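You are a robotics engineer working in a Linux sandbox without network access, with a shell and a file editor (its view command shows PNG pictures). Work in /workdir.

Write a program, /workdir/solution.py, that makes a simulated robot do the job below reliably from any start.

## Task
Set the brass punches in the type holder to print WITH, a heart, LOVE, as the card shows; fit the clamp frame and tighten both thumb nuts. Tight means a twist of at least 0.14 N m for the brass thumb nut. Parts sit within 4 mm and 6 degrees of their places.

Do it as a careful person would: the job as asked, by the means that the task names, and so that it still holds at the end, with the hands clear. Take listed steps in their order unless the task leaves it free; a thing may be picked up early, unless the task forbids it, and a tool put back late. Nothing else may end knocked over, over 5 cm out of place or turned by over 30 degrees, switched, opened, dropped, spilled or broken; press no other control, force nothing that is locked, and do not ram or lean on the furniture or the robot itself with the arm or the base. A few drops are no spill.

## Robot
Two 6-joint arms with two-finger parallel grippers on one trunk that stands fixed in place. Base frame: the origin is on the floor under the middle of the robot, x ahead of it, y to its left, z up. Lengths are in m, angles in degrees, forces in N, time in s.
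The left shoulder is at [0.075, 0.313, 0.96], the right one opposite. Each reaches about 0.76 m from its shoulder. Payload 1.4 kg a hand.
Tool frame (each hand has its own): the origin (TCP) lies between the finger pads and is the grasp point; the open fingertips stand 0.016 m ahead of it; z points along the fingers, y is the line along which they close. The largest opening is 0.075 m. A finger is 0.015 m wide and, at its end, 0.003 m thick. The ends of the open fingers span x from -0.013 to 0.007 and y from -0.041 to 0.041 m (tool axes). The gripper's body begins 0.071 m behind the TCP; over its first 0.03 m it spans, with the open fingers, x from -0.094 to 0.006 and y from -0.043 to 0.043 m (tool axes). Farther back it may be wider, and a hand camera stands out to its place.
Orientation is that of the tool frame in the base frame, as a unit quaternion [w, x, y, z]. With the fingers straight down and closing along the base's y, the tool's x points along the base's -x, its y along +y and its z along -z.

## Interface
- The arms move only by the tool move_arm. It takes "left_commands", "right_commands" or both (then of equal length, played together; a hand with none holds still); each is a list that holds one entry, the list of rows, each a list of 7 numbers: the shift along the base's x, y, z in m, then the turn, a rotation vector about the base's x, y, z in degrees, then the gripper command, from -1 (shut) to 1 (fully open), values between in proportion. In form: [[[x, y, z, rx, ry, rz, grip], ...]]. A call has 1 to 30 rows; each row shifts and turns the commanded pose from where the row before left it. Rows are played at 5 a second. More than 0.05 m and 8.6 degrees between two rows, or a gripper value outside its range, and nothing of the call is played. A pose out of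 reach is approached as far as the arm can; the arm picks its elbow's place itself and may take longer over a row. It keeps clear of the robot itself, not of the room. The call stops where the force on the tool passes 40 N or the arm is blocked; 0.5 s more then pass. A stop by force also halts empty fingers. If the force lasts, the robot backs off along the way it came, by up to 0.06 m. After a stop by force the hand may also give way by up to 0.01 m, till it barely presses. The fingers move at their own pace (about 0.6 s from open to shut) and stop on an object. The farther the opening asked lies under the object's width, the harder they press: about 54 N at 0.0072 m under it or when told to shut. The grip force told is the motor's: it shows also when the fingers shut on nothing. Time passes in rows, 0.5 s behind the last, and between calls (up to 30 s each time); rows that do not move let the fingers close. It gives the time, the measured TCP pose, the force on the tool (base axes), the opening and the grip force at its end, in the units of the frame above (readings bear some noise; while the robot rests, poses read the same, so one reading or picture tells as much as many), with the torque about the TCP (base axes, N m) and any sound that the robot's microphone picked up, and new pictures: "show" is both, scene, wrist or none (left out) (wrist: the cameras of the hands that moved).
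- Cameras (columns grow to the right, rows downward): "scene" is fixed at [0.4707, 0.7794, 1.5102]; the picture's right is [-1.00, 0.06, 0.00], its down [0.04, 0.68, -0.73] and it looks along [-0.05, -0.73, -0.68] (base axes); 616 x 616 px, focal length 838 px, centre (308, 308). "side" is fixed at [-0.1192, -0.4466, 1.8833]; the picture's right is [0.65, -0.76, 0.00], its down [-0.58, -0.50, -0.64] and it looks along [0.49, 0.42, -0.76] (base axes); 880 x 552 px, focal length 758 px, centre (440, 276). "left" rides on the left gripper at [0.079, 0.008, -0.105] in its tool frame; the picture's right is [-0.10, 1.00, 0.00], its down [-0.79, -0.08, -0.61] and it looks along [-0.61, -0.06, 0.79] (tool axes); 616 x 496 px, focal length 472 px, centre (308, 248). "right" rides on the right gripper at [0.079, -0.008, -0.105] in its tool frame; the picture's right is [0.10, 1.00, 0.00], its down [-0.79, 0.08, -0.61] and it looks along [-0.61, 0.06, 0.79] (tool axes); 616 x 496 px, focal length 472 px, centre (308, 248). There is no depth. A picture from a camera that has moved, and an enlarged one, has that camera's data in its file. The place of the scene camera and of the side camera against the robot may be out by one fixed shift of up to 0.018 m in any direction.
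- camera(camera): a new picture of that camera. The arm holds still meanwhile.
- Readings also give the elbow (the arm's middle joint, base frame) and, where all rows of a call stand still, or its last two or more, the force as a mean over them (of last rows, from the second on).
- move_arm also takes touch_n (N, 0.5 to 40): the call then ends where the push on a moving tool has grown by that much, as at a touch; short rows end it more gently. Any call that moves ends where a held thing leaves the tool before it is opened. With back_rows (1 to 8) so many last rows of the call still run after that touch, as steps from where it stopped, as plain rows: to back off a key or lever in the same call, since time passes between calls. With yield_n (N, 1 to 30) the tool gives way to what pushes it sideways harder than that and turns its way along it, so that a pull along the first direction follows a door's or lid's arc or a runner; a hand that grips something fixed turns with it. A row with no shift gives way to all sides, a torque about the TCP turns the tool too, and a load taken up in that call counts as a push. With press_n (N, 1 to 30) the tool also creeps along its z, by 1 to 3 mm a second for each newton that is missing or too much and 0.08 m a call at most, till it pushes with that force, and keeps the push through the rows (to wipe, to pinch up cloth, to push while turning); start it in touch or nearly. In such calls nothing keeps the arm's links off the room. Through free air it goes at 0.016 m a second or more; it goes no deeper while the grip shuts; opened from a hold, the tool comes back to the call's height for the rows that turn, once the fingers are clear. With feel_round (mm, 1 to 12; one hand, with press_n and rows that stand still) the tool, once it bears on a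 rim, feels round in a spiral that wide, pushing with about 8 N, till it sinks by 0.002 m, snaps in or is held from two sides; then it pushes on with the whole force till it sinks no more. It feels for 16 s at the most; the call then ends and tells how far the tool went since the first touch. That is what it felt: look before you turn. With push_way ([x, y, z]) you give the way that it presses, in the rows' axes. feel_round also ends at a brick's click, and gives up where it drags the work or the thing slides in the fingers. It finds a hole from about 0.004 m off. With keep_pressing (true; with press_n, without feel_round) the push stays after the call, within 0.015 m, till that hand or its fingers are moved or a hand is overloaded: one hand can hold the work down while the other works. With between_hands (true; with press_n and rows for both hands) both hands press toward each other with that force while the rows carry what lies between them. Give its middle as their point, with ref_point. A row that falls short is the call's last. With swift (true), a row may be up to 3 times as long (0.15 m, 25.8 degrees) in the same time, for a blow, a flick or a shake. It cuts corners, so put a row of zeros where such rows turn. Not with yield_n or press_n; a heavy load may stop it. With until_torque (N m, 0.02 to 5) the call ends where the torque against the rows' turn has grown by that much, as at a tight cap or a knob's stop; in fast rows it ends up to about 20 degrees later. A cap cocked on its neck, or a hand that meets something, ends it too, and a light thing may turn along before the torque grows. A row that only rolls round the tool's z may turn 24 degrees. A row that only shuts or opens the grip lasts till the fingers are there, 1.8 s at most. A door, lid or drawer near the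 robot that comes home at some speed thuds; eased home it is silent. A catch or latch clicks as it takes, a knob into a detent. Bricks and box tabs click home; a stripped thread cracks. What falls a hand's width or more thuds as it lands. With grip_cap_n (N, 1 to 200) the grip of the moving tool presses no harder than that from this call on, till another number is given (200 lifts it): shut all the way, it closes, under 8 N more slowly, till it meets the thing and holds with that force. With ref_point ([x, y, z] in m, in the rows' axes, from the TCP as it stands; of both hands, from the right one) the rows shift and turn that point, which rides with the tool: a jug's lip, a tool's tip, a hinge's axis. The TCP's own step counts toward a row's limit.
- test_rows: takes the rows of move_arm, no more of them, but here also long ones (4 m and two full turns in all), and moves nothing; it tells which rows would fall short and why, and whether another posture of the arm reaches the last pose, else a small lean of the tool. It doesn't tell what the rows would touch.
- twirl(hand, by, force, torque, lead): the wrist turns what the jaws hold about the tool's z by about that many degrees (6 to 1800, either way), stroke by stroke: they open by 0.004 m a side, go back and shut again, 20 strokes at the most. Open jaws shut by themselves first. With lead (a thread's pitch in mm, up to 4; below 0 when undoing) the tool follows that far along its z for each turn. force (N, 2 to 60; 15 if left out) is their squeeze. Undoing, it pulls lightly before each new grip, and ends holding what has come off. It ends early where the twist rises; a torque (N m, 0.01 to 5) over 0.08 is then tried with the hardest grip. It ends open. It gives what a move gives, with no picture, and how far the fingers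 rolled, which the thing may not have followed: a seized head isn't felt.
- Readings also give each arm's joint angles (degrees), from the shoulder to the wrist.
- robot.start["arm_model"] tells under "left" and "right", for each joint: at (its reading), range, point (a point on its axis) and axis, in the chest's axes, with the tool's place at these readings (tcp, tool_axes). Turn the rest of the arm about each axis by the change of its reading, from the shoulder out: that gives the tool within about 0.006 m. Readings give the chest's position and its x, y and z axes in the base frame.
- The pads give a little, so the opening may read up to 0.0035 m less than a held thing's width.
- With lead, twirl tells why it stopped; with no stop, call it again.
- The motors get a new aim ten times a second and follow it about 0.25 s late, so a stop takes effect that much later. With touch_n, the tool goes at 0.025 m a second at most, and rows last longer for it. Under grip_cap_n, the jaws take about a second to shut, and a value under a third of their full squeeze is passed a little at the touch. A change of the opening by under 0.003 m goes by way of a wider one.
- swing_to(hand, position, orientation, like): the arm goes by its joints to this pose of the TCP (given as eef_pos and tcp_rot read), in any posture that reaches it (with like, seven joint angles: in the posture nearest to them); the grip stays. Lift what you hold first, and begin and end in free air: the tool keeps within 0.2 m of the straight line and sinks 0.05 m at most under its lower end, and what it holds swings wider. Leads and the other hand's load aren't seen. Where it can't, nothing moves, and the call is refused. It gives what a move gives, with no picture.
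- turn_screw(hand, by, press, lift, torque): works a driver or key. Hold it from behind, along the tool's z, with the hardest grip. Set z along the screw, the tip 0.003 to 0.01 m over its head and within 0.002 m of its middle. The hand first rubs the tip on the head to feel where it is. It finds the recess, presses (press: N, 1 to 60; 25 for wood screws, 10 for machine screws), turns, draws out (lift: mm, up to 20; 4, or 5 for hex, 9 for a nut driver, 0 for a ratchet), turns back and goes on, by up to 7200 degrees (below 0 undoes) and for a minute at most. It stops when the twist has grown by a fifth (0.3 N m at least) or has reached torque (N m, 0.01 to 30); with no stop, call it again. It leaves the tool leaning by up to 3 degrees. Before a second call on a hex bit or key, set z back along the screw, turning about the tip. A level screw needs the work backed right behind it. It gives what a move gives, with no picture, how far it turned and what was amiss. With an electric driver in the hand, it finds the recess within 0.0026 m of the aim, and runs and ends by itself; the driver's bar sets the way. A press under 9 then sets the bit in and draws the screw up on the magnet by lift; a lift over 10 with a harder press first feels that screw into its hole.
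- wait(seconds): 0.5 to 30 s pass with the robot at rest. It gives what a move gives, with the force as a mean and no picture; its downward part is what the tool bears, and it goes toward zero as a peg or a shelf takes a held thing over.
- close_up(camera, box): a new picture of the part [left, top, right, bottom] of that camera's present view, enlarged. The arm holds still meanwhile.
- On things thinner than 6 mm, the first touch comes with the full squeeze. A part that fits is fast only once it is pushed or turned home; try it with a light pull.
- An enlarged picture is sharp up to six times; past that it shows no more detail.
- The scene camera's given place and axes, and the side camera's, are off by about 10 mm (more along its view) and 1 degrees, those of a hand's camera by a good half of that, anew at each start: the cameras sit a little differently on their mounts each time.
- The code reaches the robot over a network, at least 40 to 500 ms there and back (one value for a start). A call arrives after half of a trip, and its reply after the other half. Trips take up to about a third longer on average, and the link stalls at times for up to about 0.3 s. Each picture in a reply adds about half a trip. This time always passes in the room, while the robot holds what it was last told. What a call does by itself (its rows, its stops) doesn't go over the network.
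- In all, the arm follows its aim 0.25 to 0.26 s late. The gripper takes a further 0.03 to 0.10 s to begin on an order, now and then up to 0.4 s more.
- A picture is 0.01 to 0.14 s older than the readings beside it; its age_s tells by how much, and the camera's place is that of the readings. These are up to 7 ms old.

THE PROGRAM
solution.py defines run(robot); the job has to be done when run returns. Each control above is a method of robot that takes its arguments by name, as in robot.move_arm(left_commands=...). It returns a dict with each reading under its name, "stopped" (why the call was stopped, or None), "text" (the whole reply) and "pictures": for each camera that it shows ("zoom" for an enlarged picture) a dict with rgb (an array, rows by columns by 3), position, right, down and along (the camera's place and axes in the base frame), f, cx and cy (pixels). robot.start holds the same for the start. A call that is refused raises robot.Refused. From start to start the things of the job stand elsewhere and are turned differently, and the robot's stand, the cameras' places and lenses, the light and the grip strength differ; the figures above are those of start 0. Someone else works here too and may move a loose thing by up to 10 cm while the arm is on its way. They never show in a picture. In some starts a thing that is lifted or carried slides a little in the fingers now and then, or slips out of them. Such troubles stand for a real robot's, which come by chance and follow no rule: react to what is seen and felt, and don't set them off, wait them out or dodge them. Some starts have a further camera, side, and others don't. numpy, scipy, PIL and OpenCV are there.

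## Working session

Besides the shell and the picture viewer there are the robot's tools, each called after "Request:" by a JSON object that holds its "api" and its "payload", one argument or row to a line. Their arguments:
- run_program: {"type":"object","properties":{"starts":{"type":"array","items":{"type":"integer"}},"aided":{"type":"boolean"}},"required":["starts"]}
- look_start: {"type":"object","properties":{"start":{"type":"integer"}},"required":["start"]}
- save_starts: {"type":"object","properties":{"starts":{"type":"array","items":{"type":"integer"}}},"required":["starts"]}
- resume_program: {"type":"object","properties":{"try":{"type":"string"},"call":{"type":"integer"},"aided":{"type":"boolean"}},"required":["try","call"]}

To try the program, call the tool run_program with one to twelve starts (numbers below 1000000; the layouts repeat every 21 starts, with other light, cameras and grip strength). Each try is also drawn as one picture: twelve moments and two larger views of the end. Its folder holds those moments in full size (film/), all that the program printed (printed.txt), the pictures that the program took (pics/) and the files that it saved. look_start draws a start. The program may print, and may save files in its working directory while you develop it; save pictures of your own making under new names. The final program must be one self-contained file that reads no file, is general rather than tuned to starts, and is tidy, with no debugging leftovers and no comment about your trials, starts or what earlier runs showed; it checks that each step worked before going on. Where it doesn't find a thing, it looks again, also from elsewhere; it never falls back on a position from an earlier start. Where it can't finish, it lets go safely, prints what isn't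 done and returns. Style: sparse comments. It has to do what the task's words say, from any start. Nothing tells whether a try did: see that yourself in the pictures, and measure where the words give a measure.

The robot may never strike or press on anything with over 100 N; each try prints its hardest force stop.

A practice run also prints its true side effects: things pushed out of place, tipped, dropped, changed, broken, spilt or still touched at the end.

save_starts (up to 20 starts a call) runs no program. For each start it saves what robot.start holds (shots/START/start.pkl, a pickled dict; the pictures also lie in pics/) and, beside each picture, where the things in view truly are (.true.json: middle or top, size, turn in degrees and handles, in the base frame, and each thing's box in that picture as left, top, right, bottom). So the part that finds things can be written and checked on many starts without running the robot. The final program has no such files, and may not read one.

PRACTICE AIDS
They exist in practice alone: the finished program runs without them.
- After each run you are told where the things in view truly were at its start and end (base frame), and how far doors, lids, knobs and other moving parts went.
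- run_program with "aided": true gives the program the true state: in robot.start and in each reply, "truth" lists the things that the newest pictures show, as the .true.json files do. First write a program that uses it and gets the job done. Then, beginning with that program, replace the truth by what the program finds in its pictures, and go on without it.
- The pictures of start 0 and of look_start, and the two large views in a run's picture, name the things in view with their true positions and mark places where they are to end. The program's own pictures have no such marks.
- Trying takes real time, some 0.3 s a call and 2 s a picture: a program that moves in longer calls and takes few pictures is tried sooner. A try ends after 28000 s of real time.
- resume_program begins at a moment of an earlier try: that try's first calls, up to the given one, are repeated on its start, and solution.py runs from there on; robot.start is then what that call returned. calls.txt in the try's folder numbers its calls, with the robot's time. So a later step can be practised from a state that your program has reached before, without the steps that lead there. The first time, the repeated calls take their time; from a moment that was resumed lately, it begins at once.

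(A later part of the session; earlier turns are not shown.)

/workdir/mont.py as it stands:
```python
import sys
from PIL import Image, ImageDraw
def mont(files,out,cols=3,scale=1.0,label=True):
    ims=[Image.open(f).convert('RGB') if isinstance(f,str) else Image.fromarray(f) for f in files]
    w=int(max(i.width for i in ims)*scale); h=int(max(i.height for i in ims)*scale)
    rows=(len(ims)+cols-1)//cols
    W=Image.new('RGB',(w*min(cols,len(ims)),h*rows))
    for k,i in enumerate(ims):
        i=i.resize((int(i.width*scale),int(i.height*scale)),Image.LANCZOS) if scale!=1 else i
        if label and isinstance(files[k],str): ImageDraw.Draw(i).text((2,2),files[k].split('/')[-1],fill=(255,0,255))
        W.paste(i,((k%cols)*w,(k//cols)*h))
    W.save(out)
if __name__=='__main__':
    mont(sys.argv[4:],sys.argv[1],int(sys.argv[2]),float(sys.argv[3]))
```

```bash
cd /workdir && ls -la . src dev && cat src/a_geom.py src/b_view.py
```

```text
.:
total 60
drwxr-xr-x  9 agent agent  4096 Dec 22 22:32 .
drwxr-xr-x 22 root  root   4096 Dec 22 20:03 ..
drwxr-xr-x  2 agent agent  4096 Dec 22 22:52 dev
-rw-r--r--  1 agent agent   761 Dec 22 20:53 mont.py
drwxr-xr-x  2 agent agent  4096 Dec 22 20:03 pics
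drwxr-xr-x 20 agent agent  4096 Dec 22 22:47 runs
drwxr-xr-x 26 agent agent  4096 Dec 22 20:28 shots
-rw-r--r--  1 agent agent 11739 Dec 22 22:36 solution.py
drwxr-xr-x  2 agent agent  4096 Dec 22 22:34 src
drwxr-xr-x  3 agent agent  4096 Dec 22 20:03 start0
-rw-r--r--  1 agent agent   838 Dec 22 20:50 tools_list.py
drwxr-xr-x  2 agent agent  4096 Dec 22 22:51 v

dev:
total 260
drwxr-xr-x 2 agent agent  4096 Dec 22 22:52 .
drwxr-xr-x 9 agent agent  4096 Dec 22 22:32 ..
-rw-r--r-- 1 agent agent 65006 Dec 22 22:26 ba.pkl
-rw-r--r-- 1 agent agent  2575 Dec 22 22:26 ba.py
-rw-r--r-- 1 agent agent  1555 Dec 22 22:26 ba2.py
-rw-r--r-- 1 agent agent  1038 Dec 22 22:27 col.py
-rw-r--r-- 1 agent agent  1050 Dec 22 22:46 dv.py
-rw-r--r-- 1 agent agent  1330 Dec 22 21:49 e1.py
-rw-r--r-- 1 agent agent  1746 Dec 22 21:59 e2.py
-rw-r--r-- 1 agent agent  1781 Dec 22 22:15 e3.py
-rw-r--r-- 1 agent agent 29020 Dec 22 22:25 err.pkl
-rw-r--r-- 1 agent agent  1245 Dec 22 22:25 err.py
-rw-r--r-- 1 agent agent  2305 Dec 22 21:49 exp_base.py
-rw-r--r-- 1 agent agent  1017 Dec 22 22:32 fing.py
-rw-r--r-- 1 agent agent  6232 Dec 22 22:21 frame_obs.pkl
-rw-r--r-- 1 agent agent  1264 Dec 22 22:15 glyph.py
-rw-r--r-- 1 agent agent  8749 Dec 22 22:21 holder_obs.pkl
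-rw-r--r-- 1 agent agent  1306 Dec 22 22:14 joint.py
-rw-r--r-- 1 agent agent  1713 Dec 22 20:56 kin.py
-rw-r--r-- 1 agent agent  1437 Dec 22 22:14 m2.py
-rw-r--r-- 1 agent agent  1734 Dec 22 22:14 m3.py
-rw-r--r-- 1 agent agent  2084 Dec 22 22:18 m4.py
-rw-r--r-- 1 agent agent  2212 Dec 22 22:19 m5.py
-rw-r--r-- 1 agent agent   555 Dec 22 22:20 m6.py
-rw-r--r-- 1 agent agent  1551 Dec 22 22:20 m7.py
-rw-r--r-- 1 agent agent  1291 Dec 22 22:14 m_punch.py
-rw-r--r-- 1 agent agent 10976 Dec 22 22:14 punch_obs.pkl
-rw-r--r-- 1 agent agent  5718 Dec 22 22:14 punch_obs2.pkl
-rw-r--r-- 1 agent agent  5718 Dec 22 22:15 punch_obs3.pkl
-rw-r--r-- 1 agent agent   730 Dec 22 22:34 t1.py
-rw-r--r-- 1 agent agent   807 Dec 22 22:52 t2.py
-rw-r--r-- 1 agent agent  5212 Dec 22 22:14 vis0.py
-rw-r--r-- 1 agent agent  1377 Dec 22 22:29 x4.py
-rw-r--r-- 1 agent agent  2671 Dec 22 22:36 x5.py
-rw-r--r-- 1 agent agent  1887 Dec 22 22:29 xbase.py

src:
total 16
drwxr-xr-x 2 agent agent 4096 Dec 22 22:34 .
drwxr-xr-x 9 agent agent 4096 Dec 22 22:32 ..
-rw-r--r-- 1 agent agent 3928 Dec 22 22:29 a_geom.py
-rw-r--r-- 1 agent agent 3253 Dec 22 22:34 b_view.py
"""Sets the punches of WITH (heart) LOVE in the type holder, fits the clamp frame and tightens both nuts."""
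import itertools

import cv2
import numpy as np
from scipy.spatial.transform import Rotation

A = np.array
norm = np.linalg.norm
X, Y, Z = np.eye(3)
MM = 1e-3
TABLE = 0.76


# ---------------------------------------------------------------- poses

def unit(v):
    return v / (norm(v, axis=-1, keepdims=True) + 1e-12)


def rot(v):
    return Rotation.from_rotvec(np.asarray(v, float), degrees=True).as_matrix()


def rotvec(R):
    return Rotation.from_matrix(R[..., :3, :3]).as_rotvec(degrees=True)


def pose(p=(0, 0, 0), R=np.eye(3)):
    p, R = np.asarray(p, float), np.asarray(R, float)
    T = np.zeros(np.broadcast_shapes(p.shape[:-1], R.shape[:-2]) + (4, 4))
    T[..., :3, :3], T[..., :3, 3], T[..., 3, 3] = R, p, 1
    return T


def turn(axis, angle):
    return pose(R=rot(np.multiply.outer(angle, axis)))


def shift(x=0.0, y=0.0, z=0.0):
    return pose([x, y, z])


def flat(x, y, yaw=0.0, z=TABLE):
    return shift(x, y, z) @ turn(Z, yaw)


def place(T):
    return T[..., :3, 3]


def apply(T, P):
    return P @ np.swapaxes(T[..., :3, :3], -1, -2) + (T[..., None, :3, 3] if T.ndim > 2 else T[:3, 3])


def heading(v):
    return np.degrees(np.arctan2(v[..., 1], v[..., 0]))


def tilt(T):
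    return np.degrees(np.arccos(np.clip(T[..., 2, 2], -1, 1)))


def nudged(T, twist):
    return pose(place(T) + twist[:3], rot(np.degrees(twist[3:])) @ T[:3, :3])


def between(T0, T1):
    return np.r_[place(T1) - place(T0), np.radians(rotvec(T1[:3, :3] @ T0[:3, :3].T))]


def grid(*axes):
    return np.stack(np.meshgrid(*axes, indexing="ij"), -1).reshape(-1, len(axes))


inv = np.linalg.inv


# ---------------------------------------------------------------- arm kinematics

SHOULDER = {"left": A([0.06, 0.3, 0.96]), "right": A([0.06, -0.3, 0.96])}
UPPER_ARM, FOREARM, WRIST, HAND, HAND_OFFSET, ELBOW_BEND = 0.264, 0.2522, 0.0737, 0.1666, 0.044, 13.76
JOINT_LOW = A([-120, -60, ELBOW_BEND + 8, -88, -88, -118])
JOINT_HIGH = A([120, 118, 170, 88, 88, 118])
DOWN = turn(Y, 180)


def joints(side, T):
    x, z = T[..., :3, 0], T[..., :3, 2]
    w = place(T) - HAND * z - HAND_OFFSET * x - SHOULDER[side]
    out = unit(w * [1, 1, 0])
    pitch = np.arctan2((z * out).sum(-1), z[..., 2]) % (2 * np.pi)
    r, h = (w * out).sum(-1) - 0.02 - WRIST * np.sin(pitch), w[..., 2] - WRIST * np.cos(pitch)
    elbow = np.arccos(np.clip((r * r + h * h - UPPER_ARM ** 2 - FOREARM ** 2) / (2 * UPPER_ARM * FOREARM), -1, 1))
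    lift = np.arctan2(r, h) - np.arctan2(FOREARM * np.sin(elbow), UPPER_ARM + FOREARM * np.cos(elbow))
    elbow = elbow + np.radians(ELBOW_BEND)
    x0 = out * np.cos(pitch)[..., None] - Z * np.sin(pitch)[..., None]
    swing = np.arcsin(np.clip((z * np.cross(Z, out)).sum(-1), -1, 1))
    roll = np.arctan2((np.cross(x0, x) * z).sum(-1), (x0 * x).sum(-1))
    return np.degrees(np.stack([np.radians(heading(w)), lift, elbow, pitch - lift - elbow, swing, roll], -1))


def reach(side, T):
    """Degrees left to the nearest joint limit; below zero the pose is out of reach."""
    q = joints(side, T)
    return np.minimum(q - JOINT_LOW, JOINT_HIGH - q).min(-1)


def chain(side, q):
    """Points on the six joint axes, those axes, and the tool's pose."""
    out, across = rot(q[0] * Z)[:, :2].T
    way = lambda a: rot(a * across)[:, 2]
    pitch = q[1:4].sum()
    links = [SHOULDER[side], 0.02 * out, UPPER_ARM * way(q[1]), FOREARM * way(q[1] + q[2] - ELBOW_BEND),
             WRIST * way(pitch), 0 * Z]
    points = np.cumsum(links, 0)
    z = rot(-q[4] * way(pitch + 90)) @ way(pitch)
    x = rot(q[5] * z) @ way(pitch + 90)
    tool = pose(points[-1] + HAND * z + HAND_OFFSET * x, np.c_[x, np.cross(z, x), z])
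    return points, A([Z, across, across, across, way(pitch + 90), z]), tool


def tool_at(p, yaw=0.0, lean=0.0):
    return pose(p) @ turn(Z, yaw) @ turn(Y, -lean) @ DOWN


# ---------------------------------------------------------------- pictures

def sample(image, uv, border=cv2.BORDER_REPLICATE):
    uv = uv.astype(np.float32)
    return cv2.remap(image, uv[..., 0], uv[..., 1], cv2.INTER_LINEAR, borderMode=border)


def blur(image, sigma):
    return cv2.GaussianBlur(image, (0, 0), sigma)


def ramp(value, low, high):
    return np.clip((value - low) / (high - low), 0, 1)


def table_white(rgb):
    pixels = rgb[::3, ::3].reshape(-1, 3).astype(np.float32)
    pale = pixels[(np.ptp(pixels, axis=1) < 0.35 * pixels.max(1))]
    return np.median(pale[pale.sum(1) >= np.percentile(pale.sum(1), 75)], 0)


class View:
    """A picture, the pose of its camera, and which of its pixels may be used."""

    def __init__(self, picture, white=None):
        u, _, vt = np.linalg.svd(np.c_[picture["right"], picture["down"], picture["along"]])
        self.camera = pose(picture["position"], u @ vt)
        self.f, self.centre = picture["f"], A([picture["cx"], picture["cy"]]) - 0.5
        self.rgb = np.asarray(picture["rgb"], np.uint8)
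        self.white = table_white(self.rgb) if white is None else white
        self.mask = np.ones(self.rgb.shape[:2], np.float32)
        smooth = blur(self.rgb.astype(np.float32), 0.7)
        self.lab = cv2.cvtColor(smooth / 255, cv2.COLOR_RGB2Lab)
        r, g, b = np.moveaxis(smooth / self.white + 0.02, 2, 0)
        self.light = (r + g) / 2
        self.brass = ramp((1.5 * g - b - 0.5 * r) / r, 0.15, 0.3)
        self.wood = ramp((1.8 * r - 3 * g + 1.2 * b) / r, 0.1, 0.2) * ramp(1 - b / r, 0.12, 0.2)
        self.plain = ramp(abs(r - b) / r, 0.22, 0.14) * ramp(self.light, 0.42, 0.55)

    def project(self, P):
        d = (P - place(self.camera)) @ self.camera[:3, :3]
        return self.centre + self.f * d[..., :2] / np.maximum(d[..., 2:], 1e-3)

    def on_plane(self, uv, z):
        ray = np.concatenate([(uv - self.centre) / self.f, np.ones(uv.shape[:-1] + (1,))], -1) @ self.camera[:3, :3].T
        return place(self.camera) + ray * (z - self.camera[2, 3]) / np.minimum(ray[..., 2:], -1e-3)

    def scale(self, p):
        return self.f / norm(p - place(self.camera))

    def shows(self, P):
        return sample(self.mask, self.project(P)[None], cv2.BORDER_CONSTANT)[0] > 0.99

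    def outline(self, solids, margin=0.0):
        image = np.zeros(self.mask.shape, np.uint8)
        for corners in solids:
            hull = cv2.convexHull(np.clip(self.project(corners), -3e4, 3e4).round().astype(np.int32))
            cv2.fillConvexPoly(image, hull, 1)
            if margin:
                cv2.polylines(image, [hull], True, 1, max(1, int(2 * margin * self.scale(corners[0]))))
        return image > 0

    def brass_spots(self):
        """Places on the table where something brass shows, with the area seen of it."""
        found = cv2.morphologyEx((self.brass * self.mask > 0.6).astype(np.uint8), cv2.MORPH_OPEN, np.ones((2, 2)))
        _, _, stats, middles = cv2.connectedComponentsWithStats(found)
        spots = self.on_plane(middles[1:], TABLE + 0.01)
        areas = stats[1:, 4] / A([self.scale(p) for p in spots]) ** 2
        return [(p, a) for p, a in zip(spots, areas) if 40e-6 < a < 3000e-6 and 0.2 < p[0] < 0.78 and abs(p[1]) < 0.6]
```

```bash
cd /workdir && cat dev/dv.py dev/xbase.py dev/x5.py dev/vis0.py
```

```text
import sys,json,glob,pickle,time,os
sys.path[:0]=['/workdir']
from mont import mont
def build(*extra):
    return ''.join(open(f).read() for f in sorted(glob.glob('/workdir/src/*.py'))+list(extra))
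exec(compile(build(),'sol','exec'))
np.set_printoptions(linewidth=200,suppress=True,precision=4)
def picture(f):
    d=json.load(open(f.replace('.png','.json'))); d['rgb']=cv2.imread(f)[...,::-1].copy(); return d
def dataset(run):
    "list of dict(file,cam,tag,reading,truth) for runs made with dev/x5.py"
    log=pickle.load(open(run+'/log.pkl','rb')); S={k:(c,t) for k,c,t in log[-1][1]}
    fs=[f for f in sorted(glob.glob(run+'/pics/*.png')) if '/000_' not in f]; out=[]; T={}; last=None
    for c in log[:-1]:
        for t in c[2].get('truth',[]): T[(t['name'],round(t['centre'][1],2) if 'nut' in t['name'] else 0)]=t
    for k,c in enumerate(log[:-1]):
        if 'left_eef_pos' in c[2]: last=c[2]
        if k in S: out.append(dict(file=fs[len(out)],cam=S[k][0],tag=S[k][1],reading=last,zoom=c[0]=='close_up'))
    return out,list(T.values())
import pickle
LOG=[]
class Bot:
    def __init__(s,robot):
        s.r=robot; s.last=robot.start; s.g={h:1.0 for h in SHOULDER}; s.T={}
        s.note(robot.start)
    def note(s,r):
        seen=set()
        for t in r.get('truth',[]):
            n=t['name']; n+='2'*(n in seen); seen.add(n); s.T[n]=t
    def pose(s,h):
        w,x,y,z=s.last[h+'_tcp_rot']; return pose(s.last[h+'_eef_pos'],Rotation.from_quat([x,y,z,w]).as_matrix())
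    def call(s,name,**k):
        r=getattr(s.r,name)(**k)
        if 'left_eef_pos' in r: s.last=r
        LOG.append((name,k,{a:b for a,b in r.items() if a!='pictures'}))
        ex=[l for l in r['text'].split('\n') if not l.startswith(('t:','left_','right_','chest','zoom','The picture')) and 'joints allow' not in l and name not in('close_up','camera')]
        if ex: print('   ##',len(LOG),[e[:200] for e in ex])
        return r
    def path(s,h,Ts,hold=1,**k):
        rows=[];T0=s.pose(h)
        for T in Ts:
            d=between(T0,T); d[3:]=np.degrees(d[3:]); n=int(max(norm(d[:3])/.045,norm(d[3:])/8.2))+1
            rows+=[[*map(float,d/n),s.g[h]]]*n; T0=T
        rows+=[[0]*6+[s.g[h]]]*hold
        for i in range(0,len(rows),30): r=s.call('move_arm',**{h+'_commands':[rows[i:i+30]]},**k)
        return r
    def line(s,h,T,step=.03,**k):
        T0=s.pose(h); d=between(T0,T); n=int(norm(d[:3])/step)+1
        return s.path(h,[nudged(T0,d*(i+1)/n) for i in range(n)],**k)
    def sweep(s,h,T,**k):
        q0,q1=joints(h,s.pose(h)),joints(h,T); n=int(max(abs(q1-q0).max()/6,norm(place(T)-place(s.pose(h)))/.035))+1
        if reach(h,T)<0: print('unreachable',h,q1.round())
        return s.path(h,[chain(h,q0+(q1-q0)*(i+1)/n)[2] for i in range(n)],**k)
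    def grip(s,h,w,**k):
        s.g[h]=w/37.5-1; return s.call('move_arm',**{h+'_commands':[[[0]*6+[s.g[h]]]*3]},**k)
    def save(s): pickle.dump(LOG,open('log.pkl','wb'))
def viewpose(h,P,dist,off=22,yaw0=0,lean0=0):
    G=grid(np.arange(-110,111,10.),np.arange(-20,41,5.)); az=heading(A(P)-SHOULDER[h])
    T=tool_at([0,0,0],az+G[:,0],G[:,1]); d=A([-np.sin(np.radians(off)),0,np.cos(np.radians(off))])*dist+[.079,0,-.105]
    T[:,:3,3]=P-T[:,:3,:3]@d
    c=abs(G[:,1]-lean0)+.3*abs(G[:,0]-yaw0)+1e3*((reach(h,T)<3)|(T[:,2,3]<.815))
    return T[c.argmin()] if c.min()<1e3 else None
def run(robot):
    b=Bot(robot); rng=np.random.default_rng(1); S=[]
    def zoom(cam,v,P,half,tag):
        u=v.project(A(P)); w=max(52,half*v.scale(A(P))); H,W=v.mask.shape; hh=w*H/W
        u=np.clip(u,[w,hh],[W-w,H-hh]); b.call('close_up',camera=cam,box=[int(u[0]-w),int(u[1]-hh),int(u[0]+w),int(u[1]+hh)]); S.append((len(LOG)-1,cam,tag))
    def look(cam,tag):
        r=b.call('camera',camera=cam); b.note(r); S.append((len(LOG)-1,cam,tag)); return View(r['pictures'][cam]),r
    park={h:tool_at(SHOULDER[h]+[.2,s*.12,.02],s*30) for h,s in(('left',1),('right',-1))}
    for h in park: b.sweep(h,park[h])
    v,r=look('scene','scene')
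    for t in r['truth']:
        if ('punch' in t['name'] and (t['tilt']>3 or rng.random()<.25)):
            c=v.project(A(t['centre'])); zoom('scene',v,v.on_plane(c,.77),.075,t['name'])
    done=set()
    for h,s in(('right',-1),('left',1)):
        for az,lean in((5*s,0),(-35*s,0),(-35*s,25),(5*s,25)):
            b.sweep(h,tool_at(SHOULDER[h]+rot([0,0,az])@[.3+lean*.002,0,.02],az,lean)); v,r=look(h,'sweep')
            if (az,lean)==(5*s,25):
                b.grip(h,30); look(h,'finger'); b.grip(h,75)
            for t in r['truth']:
                c=v.project(A(t['centre'])); key=(t['name'],round(t['centre'][1],2))
                if ('punch' in t['name'] or 'nut' in t['name']) and key not in done and 30<c[0]<586 and 15<c[1]<380 and (c[1]<185 or 215<c[0]<400):
                    done.add(key); zoom(h,v,v.on_plane(c,.77),.055,t['name'])
        for n,t in list(b.T.items()):
            P=A(t['centre']); mine=(norm(P-SHOULDER[h])<norm(P-SHOULDER[h]*[1,-1,1]))
            if mine and (('punch' in n and t['tilt']>15) or n=='brass thumb nut'):
                V=viewpose(h,P,.19,24,rng.choice([-70,0,70]),10)
                if V is not None and not('nut' in n and P[0]>.48):
                    b.sweep(h,shift(0,0,.04)@V); b.line(h,V); v,r=look(h,'near'); zoom(h,v,P,.045,n); b.line(h,shift(0,0,.04)@V)
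        if h=='right':
            P=(A(b.T['clamp frame']['centre'])+b.T['type holder']['centre'])/2
            V=viewpose(h,P,.3,22,0,5)
            if V is not None: b.sweep(h,V); v,r=look(h,'bars'); zoom(h,v,P,.14,'bars')
        b.sweep(h,park[h])
    LOG.append(('shots',S,{})); b.save()
import cv2, json, pickle, glob
from kin import *
class View:
    def __init__(s,rgb,pos,axes,f,cx,cy):
        s.rgb,s.pos,s.axes,s.f,s.c=rgb,A(pos,float),A(axes,float),f,A([cx-.5,cy-.5])
        u,_,vt=np.linalg.svd(s.axes); s.axes=u@vt
        s.lab=cv2.GaussianBlur(cv2.cvtColor(rgb.astype(np.float32)/255,cv2.COLOR_RGB2Lab),(0,0),.7)
        s.mask=np.ones(rgb.shape[:2],np.uint8)
    def project(s,P):
        d=(P-s.pos)@s.axes
        return s.c+s.f*d[...,:2]/d[...,2:]
    def ray(s,uv):
        uv=np.asarray(uv,float)
        return np.concatenate([(uv-s.c)/s.f,np.ones(uv.shape[:-1]+(1,))],-1)@s.axes.T
    def onplane(s,uv,z):
        r=s.ray(uv); return s.pos+r*((z-s.pos[2])/r[...,2:])
def load(f):
    d=json.load(open(f.replace('.png','.json')))
    return View(cv2.imread(f)[...,::-1].copy(),d['position'],np.c_[d['right'],d['down'],d['along']],d['f'],d['cx'],d['cy'])
def loop(pts): return [(A(pts[i],float),A(pts[(i+1)%len(pts)],float)) for i in range(len(pts))]
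def rect(a,b,z): return loop([(-a,-b,z),(a,-b,z),(a,b,z),(-a,b,z)])
def posts(a,b,z0,z1): return [(A([i*a,j*b,z0]),A([i*a,j*b,z1])) for i in(-1,1) for j in(-1,1)]
def ring(x,r,z,n=16): return loop([(x+r*np.cos(t),r*np.sin(t),z) for t in np.arange(n)*2*np.pi/n])
def samples(segs,counts):
    P,T,I=[],[],[]
    for k,((a,b),n) in enumerate(zip(segs,counts)):
        t=(np.arange(n)+.5)/n; P.append(a+np.outer(t,b-a)); T.append(np.tile(unit(b-a),(n,1))); I+=[k]*n
    return np.vstack(P),np.vstack(T),A(I)
def hidden(P,eye,boxes):
    d=eye-P; d=np.where(abs(d)<1e-9,1e-9,d); out=np.zeros(len(P),bool)
    for lo,hi in boxes:
        a,b=(A(lo)+1e-4-P)/d,(A(hi)-1e-4-P)/d
        t0,t1=np.minimum(a,b).max(1),np.maximum(a,b).min(1)
        out|=(t1>np.maximum(t0,0))&(t0<1)
    return out
def search(v,uv,n,r,tw=2):
    s=np.arange(-r-1,r+2); t=np.c_[-n[:,1],n[:,0]]
    prof=0
    for k in range(-tw,tw+1):
        g=(uv[:,None]+s[None,:,None]*n[:,None]+k*t[:,None]).astype(np.float32)
        prof=prof+cv2.remap(v.lab,g[...,0],g[...,1],cv2.INTER_LINEAR,borderMode=cv2.BORDER_REPLICATE)/(2*tw+1)
    m=np.linalg.norm(prof[:,2:]-prof[:,:-2],axis=2)/2
    pk=(m[:,1:-1]>=m[:,:-2])&(m[:,1:-1]>m[:,2:])
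    ss=s[2:-2]; mm=m[:,1:-1]
    sc=pk*mm/(mm+2.5)*np.exp(-.5*(ss/(.6*r))**2)
    j=sc.argmax(1); i=np.arange(len(uv))
    a,b,c=m[i,j],m[i,j+1],m[i,j+2]
    off=ss[j]+np.clip(.5*(a-c)/np.minimum(a-2*b+c,-1e-6),-.5,.5)
    return off,np.where(sc[i,j]>0,b*b/(b*b+1.5**2),0)
def measure(v,P,T,boxes,R,t,r):
    ok=~hidden(P,R.T@(v.pos-t),boxes)
    W=P@R.T+t; uv=v.project(W); d=v.project(W+1e-4*T@R.T)-uv; n=np.c_[d[:,1],-d[:,0]]; n/=np.linalg.norm(n,axis=1)[:,None]+1e-12
    H,Wd=v.mask.shape
    ok&=(uv[:,0]>2)&(uv[:,1]>2)&(uv[:,0]<Wd-3)&(uv[:,1]<H-3)
    ok[ok]&=v.mask[uv[ok,1].astype(int),uv[ok,0].astype(int)]>0
    i=np.flatnonzero(ok); off,w=search(v,uv[i],n[i],r)
    return i,uv[i]+off[:,None]*n[i],n[i],w
def fitpose(v,P,T,boxes,R,t,ranges):
    for r in ranges:
        i,q,n,w=measure(v,P,T,boxes,R,t,r)
        for _ in range(4):
            W=P[i]@R.T+t; e=((q-v.project(W))*n).sum(1)
            d=(W-v.pos)@v.axes
            g=np.c_[n,-(n*d[:,:2]).sum(1)/d[:,2]]*(v.f/d[:,2:])@v.axes.T
            J=np.c_[g,np.cross(W-t,g)]
            ww=w/(1+(e/max(.6,r*.2))**2)**2
            x=np.linalg.solve(J.T@(J*ww[:,None])+np.diag([1e4]*3+[30]*3),J.T@(ww*e))
            t=t+x[:3]; R=rot(np.degrees(x[3:]))@R
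    return R,t,float((w*(abs(e)<1.2)).mean())
def coarse(v,P,T,boxes,R,t,reach,yaws,blur=2):
    lab=cv2.GaussianBlur(v.lab,(0,0),1); gx,gy=cv2.Sobel(lab,cv2.CV_32F,1,0)/8,cv2.Sobel(lab,cv2.CV_32F,0,1)/8
    a,b,m=(gx*gx-gy*gy).sum(2),(2*gx*gy).sum(2),(gx*gx+gy*gy).sum(2)
    F=cv2.GaussianBlur(np.dstack([a,b])/(m+2)[...,None]*v.mask[...,None],(0,0),blur).astype(np.float32)
    st=blur*np.linalg.norm(t-v.pos)/v.f; g=np.arange(-reach,reach+1e-9,st); D=np.stack(np.meshgrid(g,g,[0]),-1).reshape(-1,3)
    best=(-9,)
    for y in yaws:
        Ry=rz(y)@R; ok=~hidden(P,Ry.T@(v.pos-t),boxes); W=P[ok]@Ry.T+t
        d=v.project(W+1e-4*T[ok]@Ry.T)-v.project(W); an=2*np.arctan2(d[:,0],-d[:,1])
        uv=v.project(W[None]+D[:,None]).astype(np.float32)
        s=cv2.remap(F,uv[...,0],uv[...,1],cv2.INTER_NEAREST)
        sc=(s[...,0]*np.cos(an)+s[...,1]*np.sin(an)).mean(1); k=sc.argmax()
        if sc[k]>best[0]: best=(sc[k],Ry,t+D[k])
    return best[1:]
def draw(v,P,boxes,R,t,img=None,col=(255,0,255),S=1):
    img=cv2.resize(v.rgb,None,fx=S,fy=S,interpolation=cv2.INTER_CUBIC) if img is None else img
    ok=~hidden(P,R.T@(v.pos-t),boxes)
    for u in (v.project(P[ok]@R.T+t)+.5)*S-.5: cv2.circle(img,(int(round(u[0])),int(round(u[1]))),1 if S>1 else 0,col,-1)
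    return img
def shots(run):
    log=pickle.load(open(run+'/log.pkl','rb')); fs=sorted(glob.glob(run+'/pics/*zoom.png'))
    names=[l.split(' ',2)[2].strip() for l in open(run+'/printed.txt') if l.startswith('SHOT')]
    calls=[c for c in log if c[0]=='close_up']
    known={}
    for c in log:
        for t in c[2].get('truth',[]): known.setdefault(t['name'],t)
    out=[]
    for f,n,c in zip(fs,names,calls):
        tr=[t for t in c[2].get('truth',[]) if t['name']==n] or [known[n]]
        out.append((f,n,tr[0],c))
    return out
```

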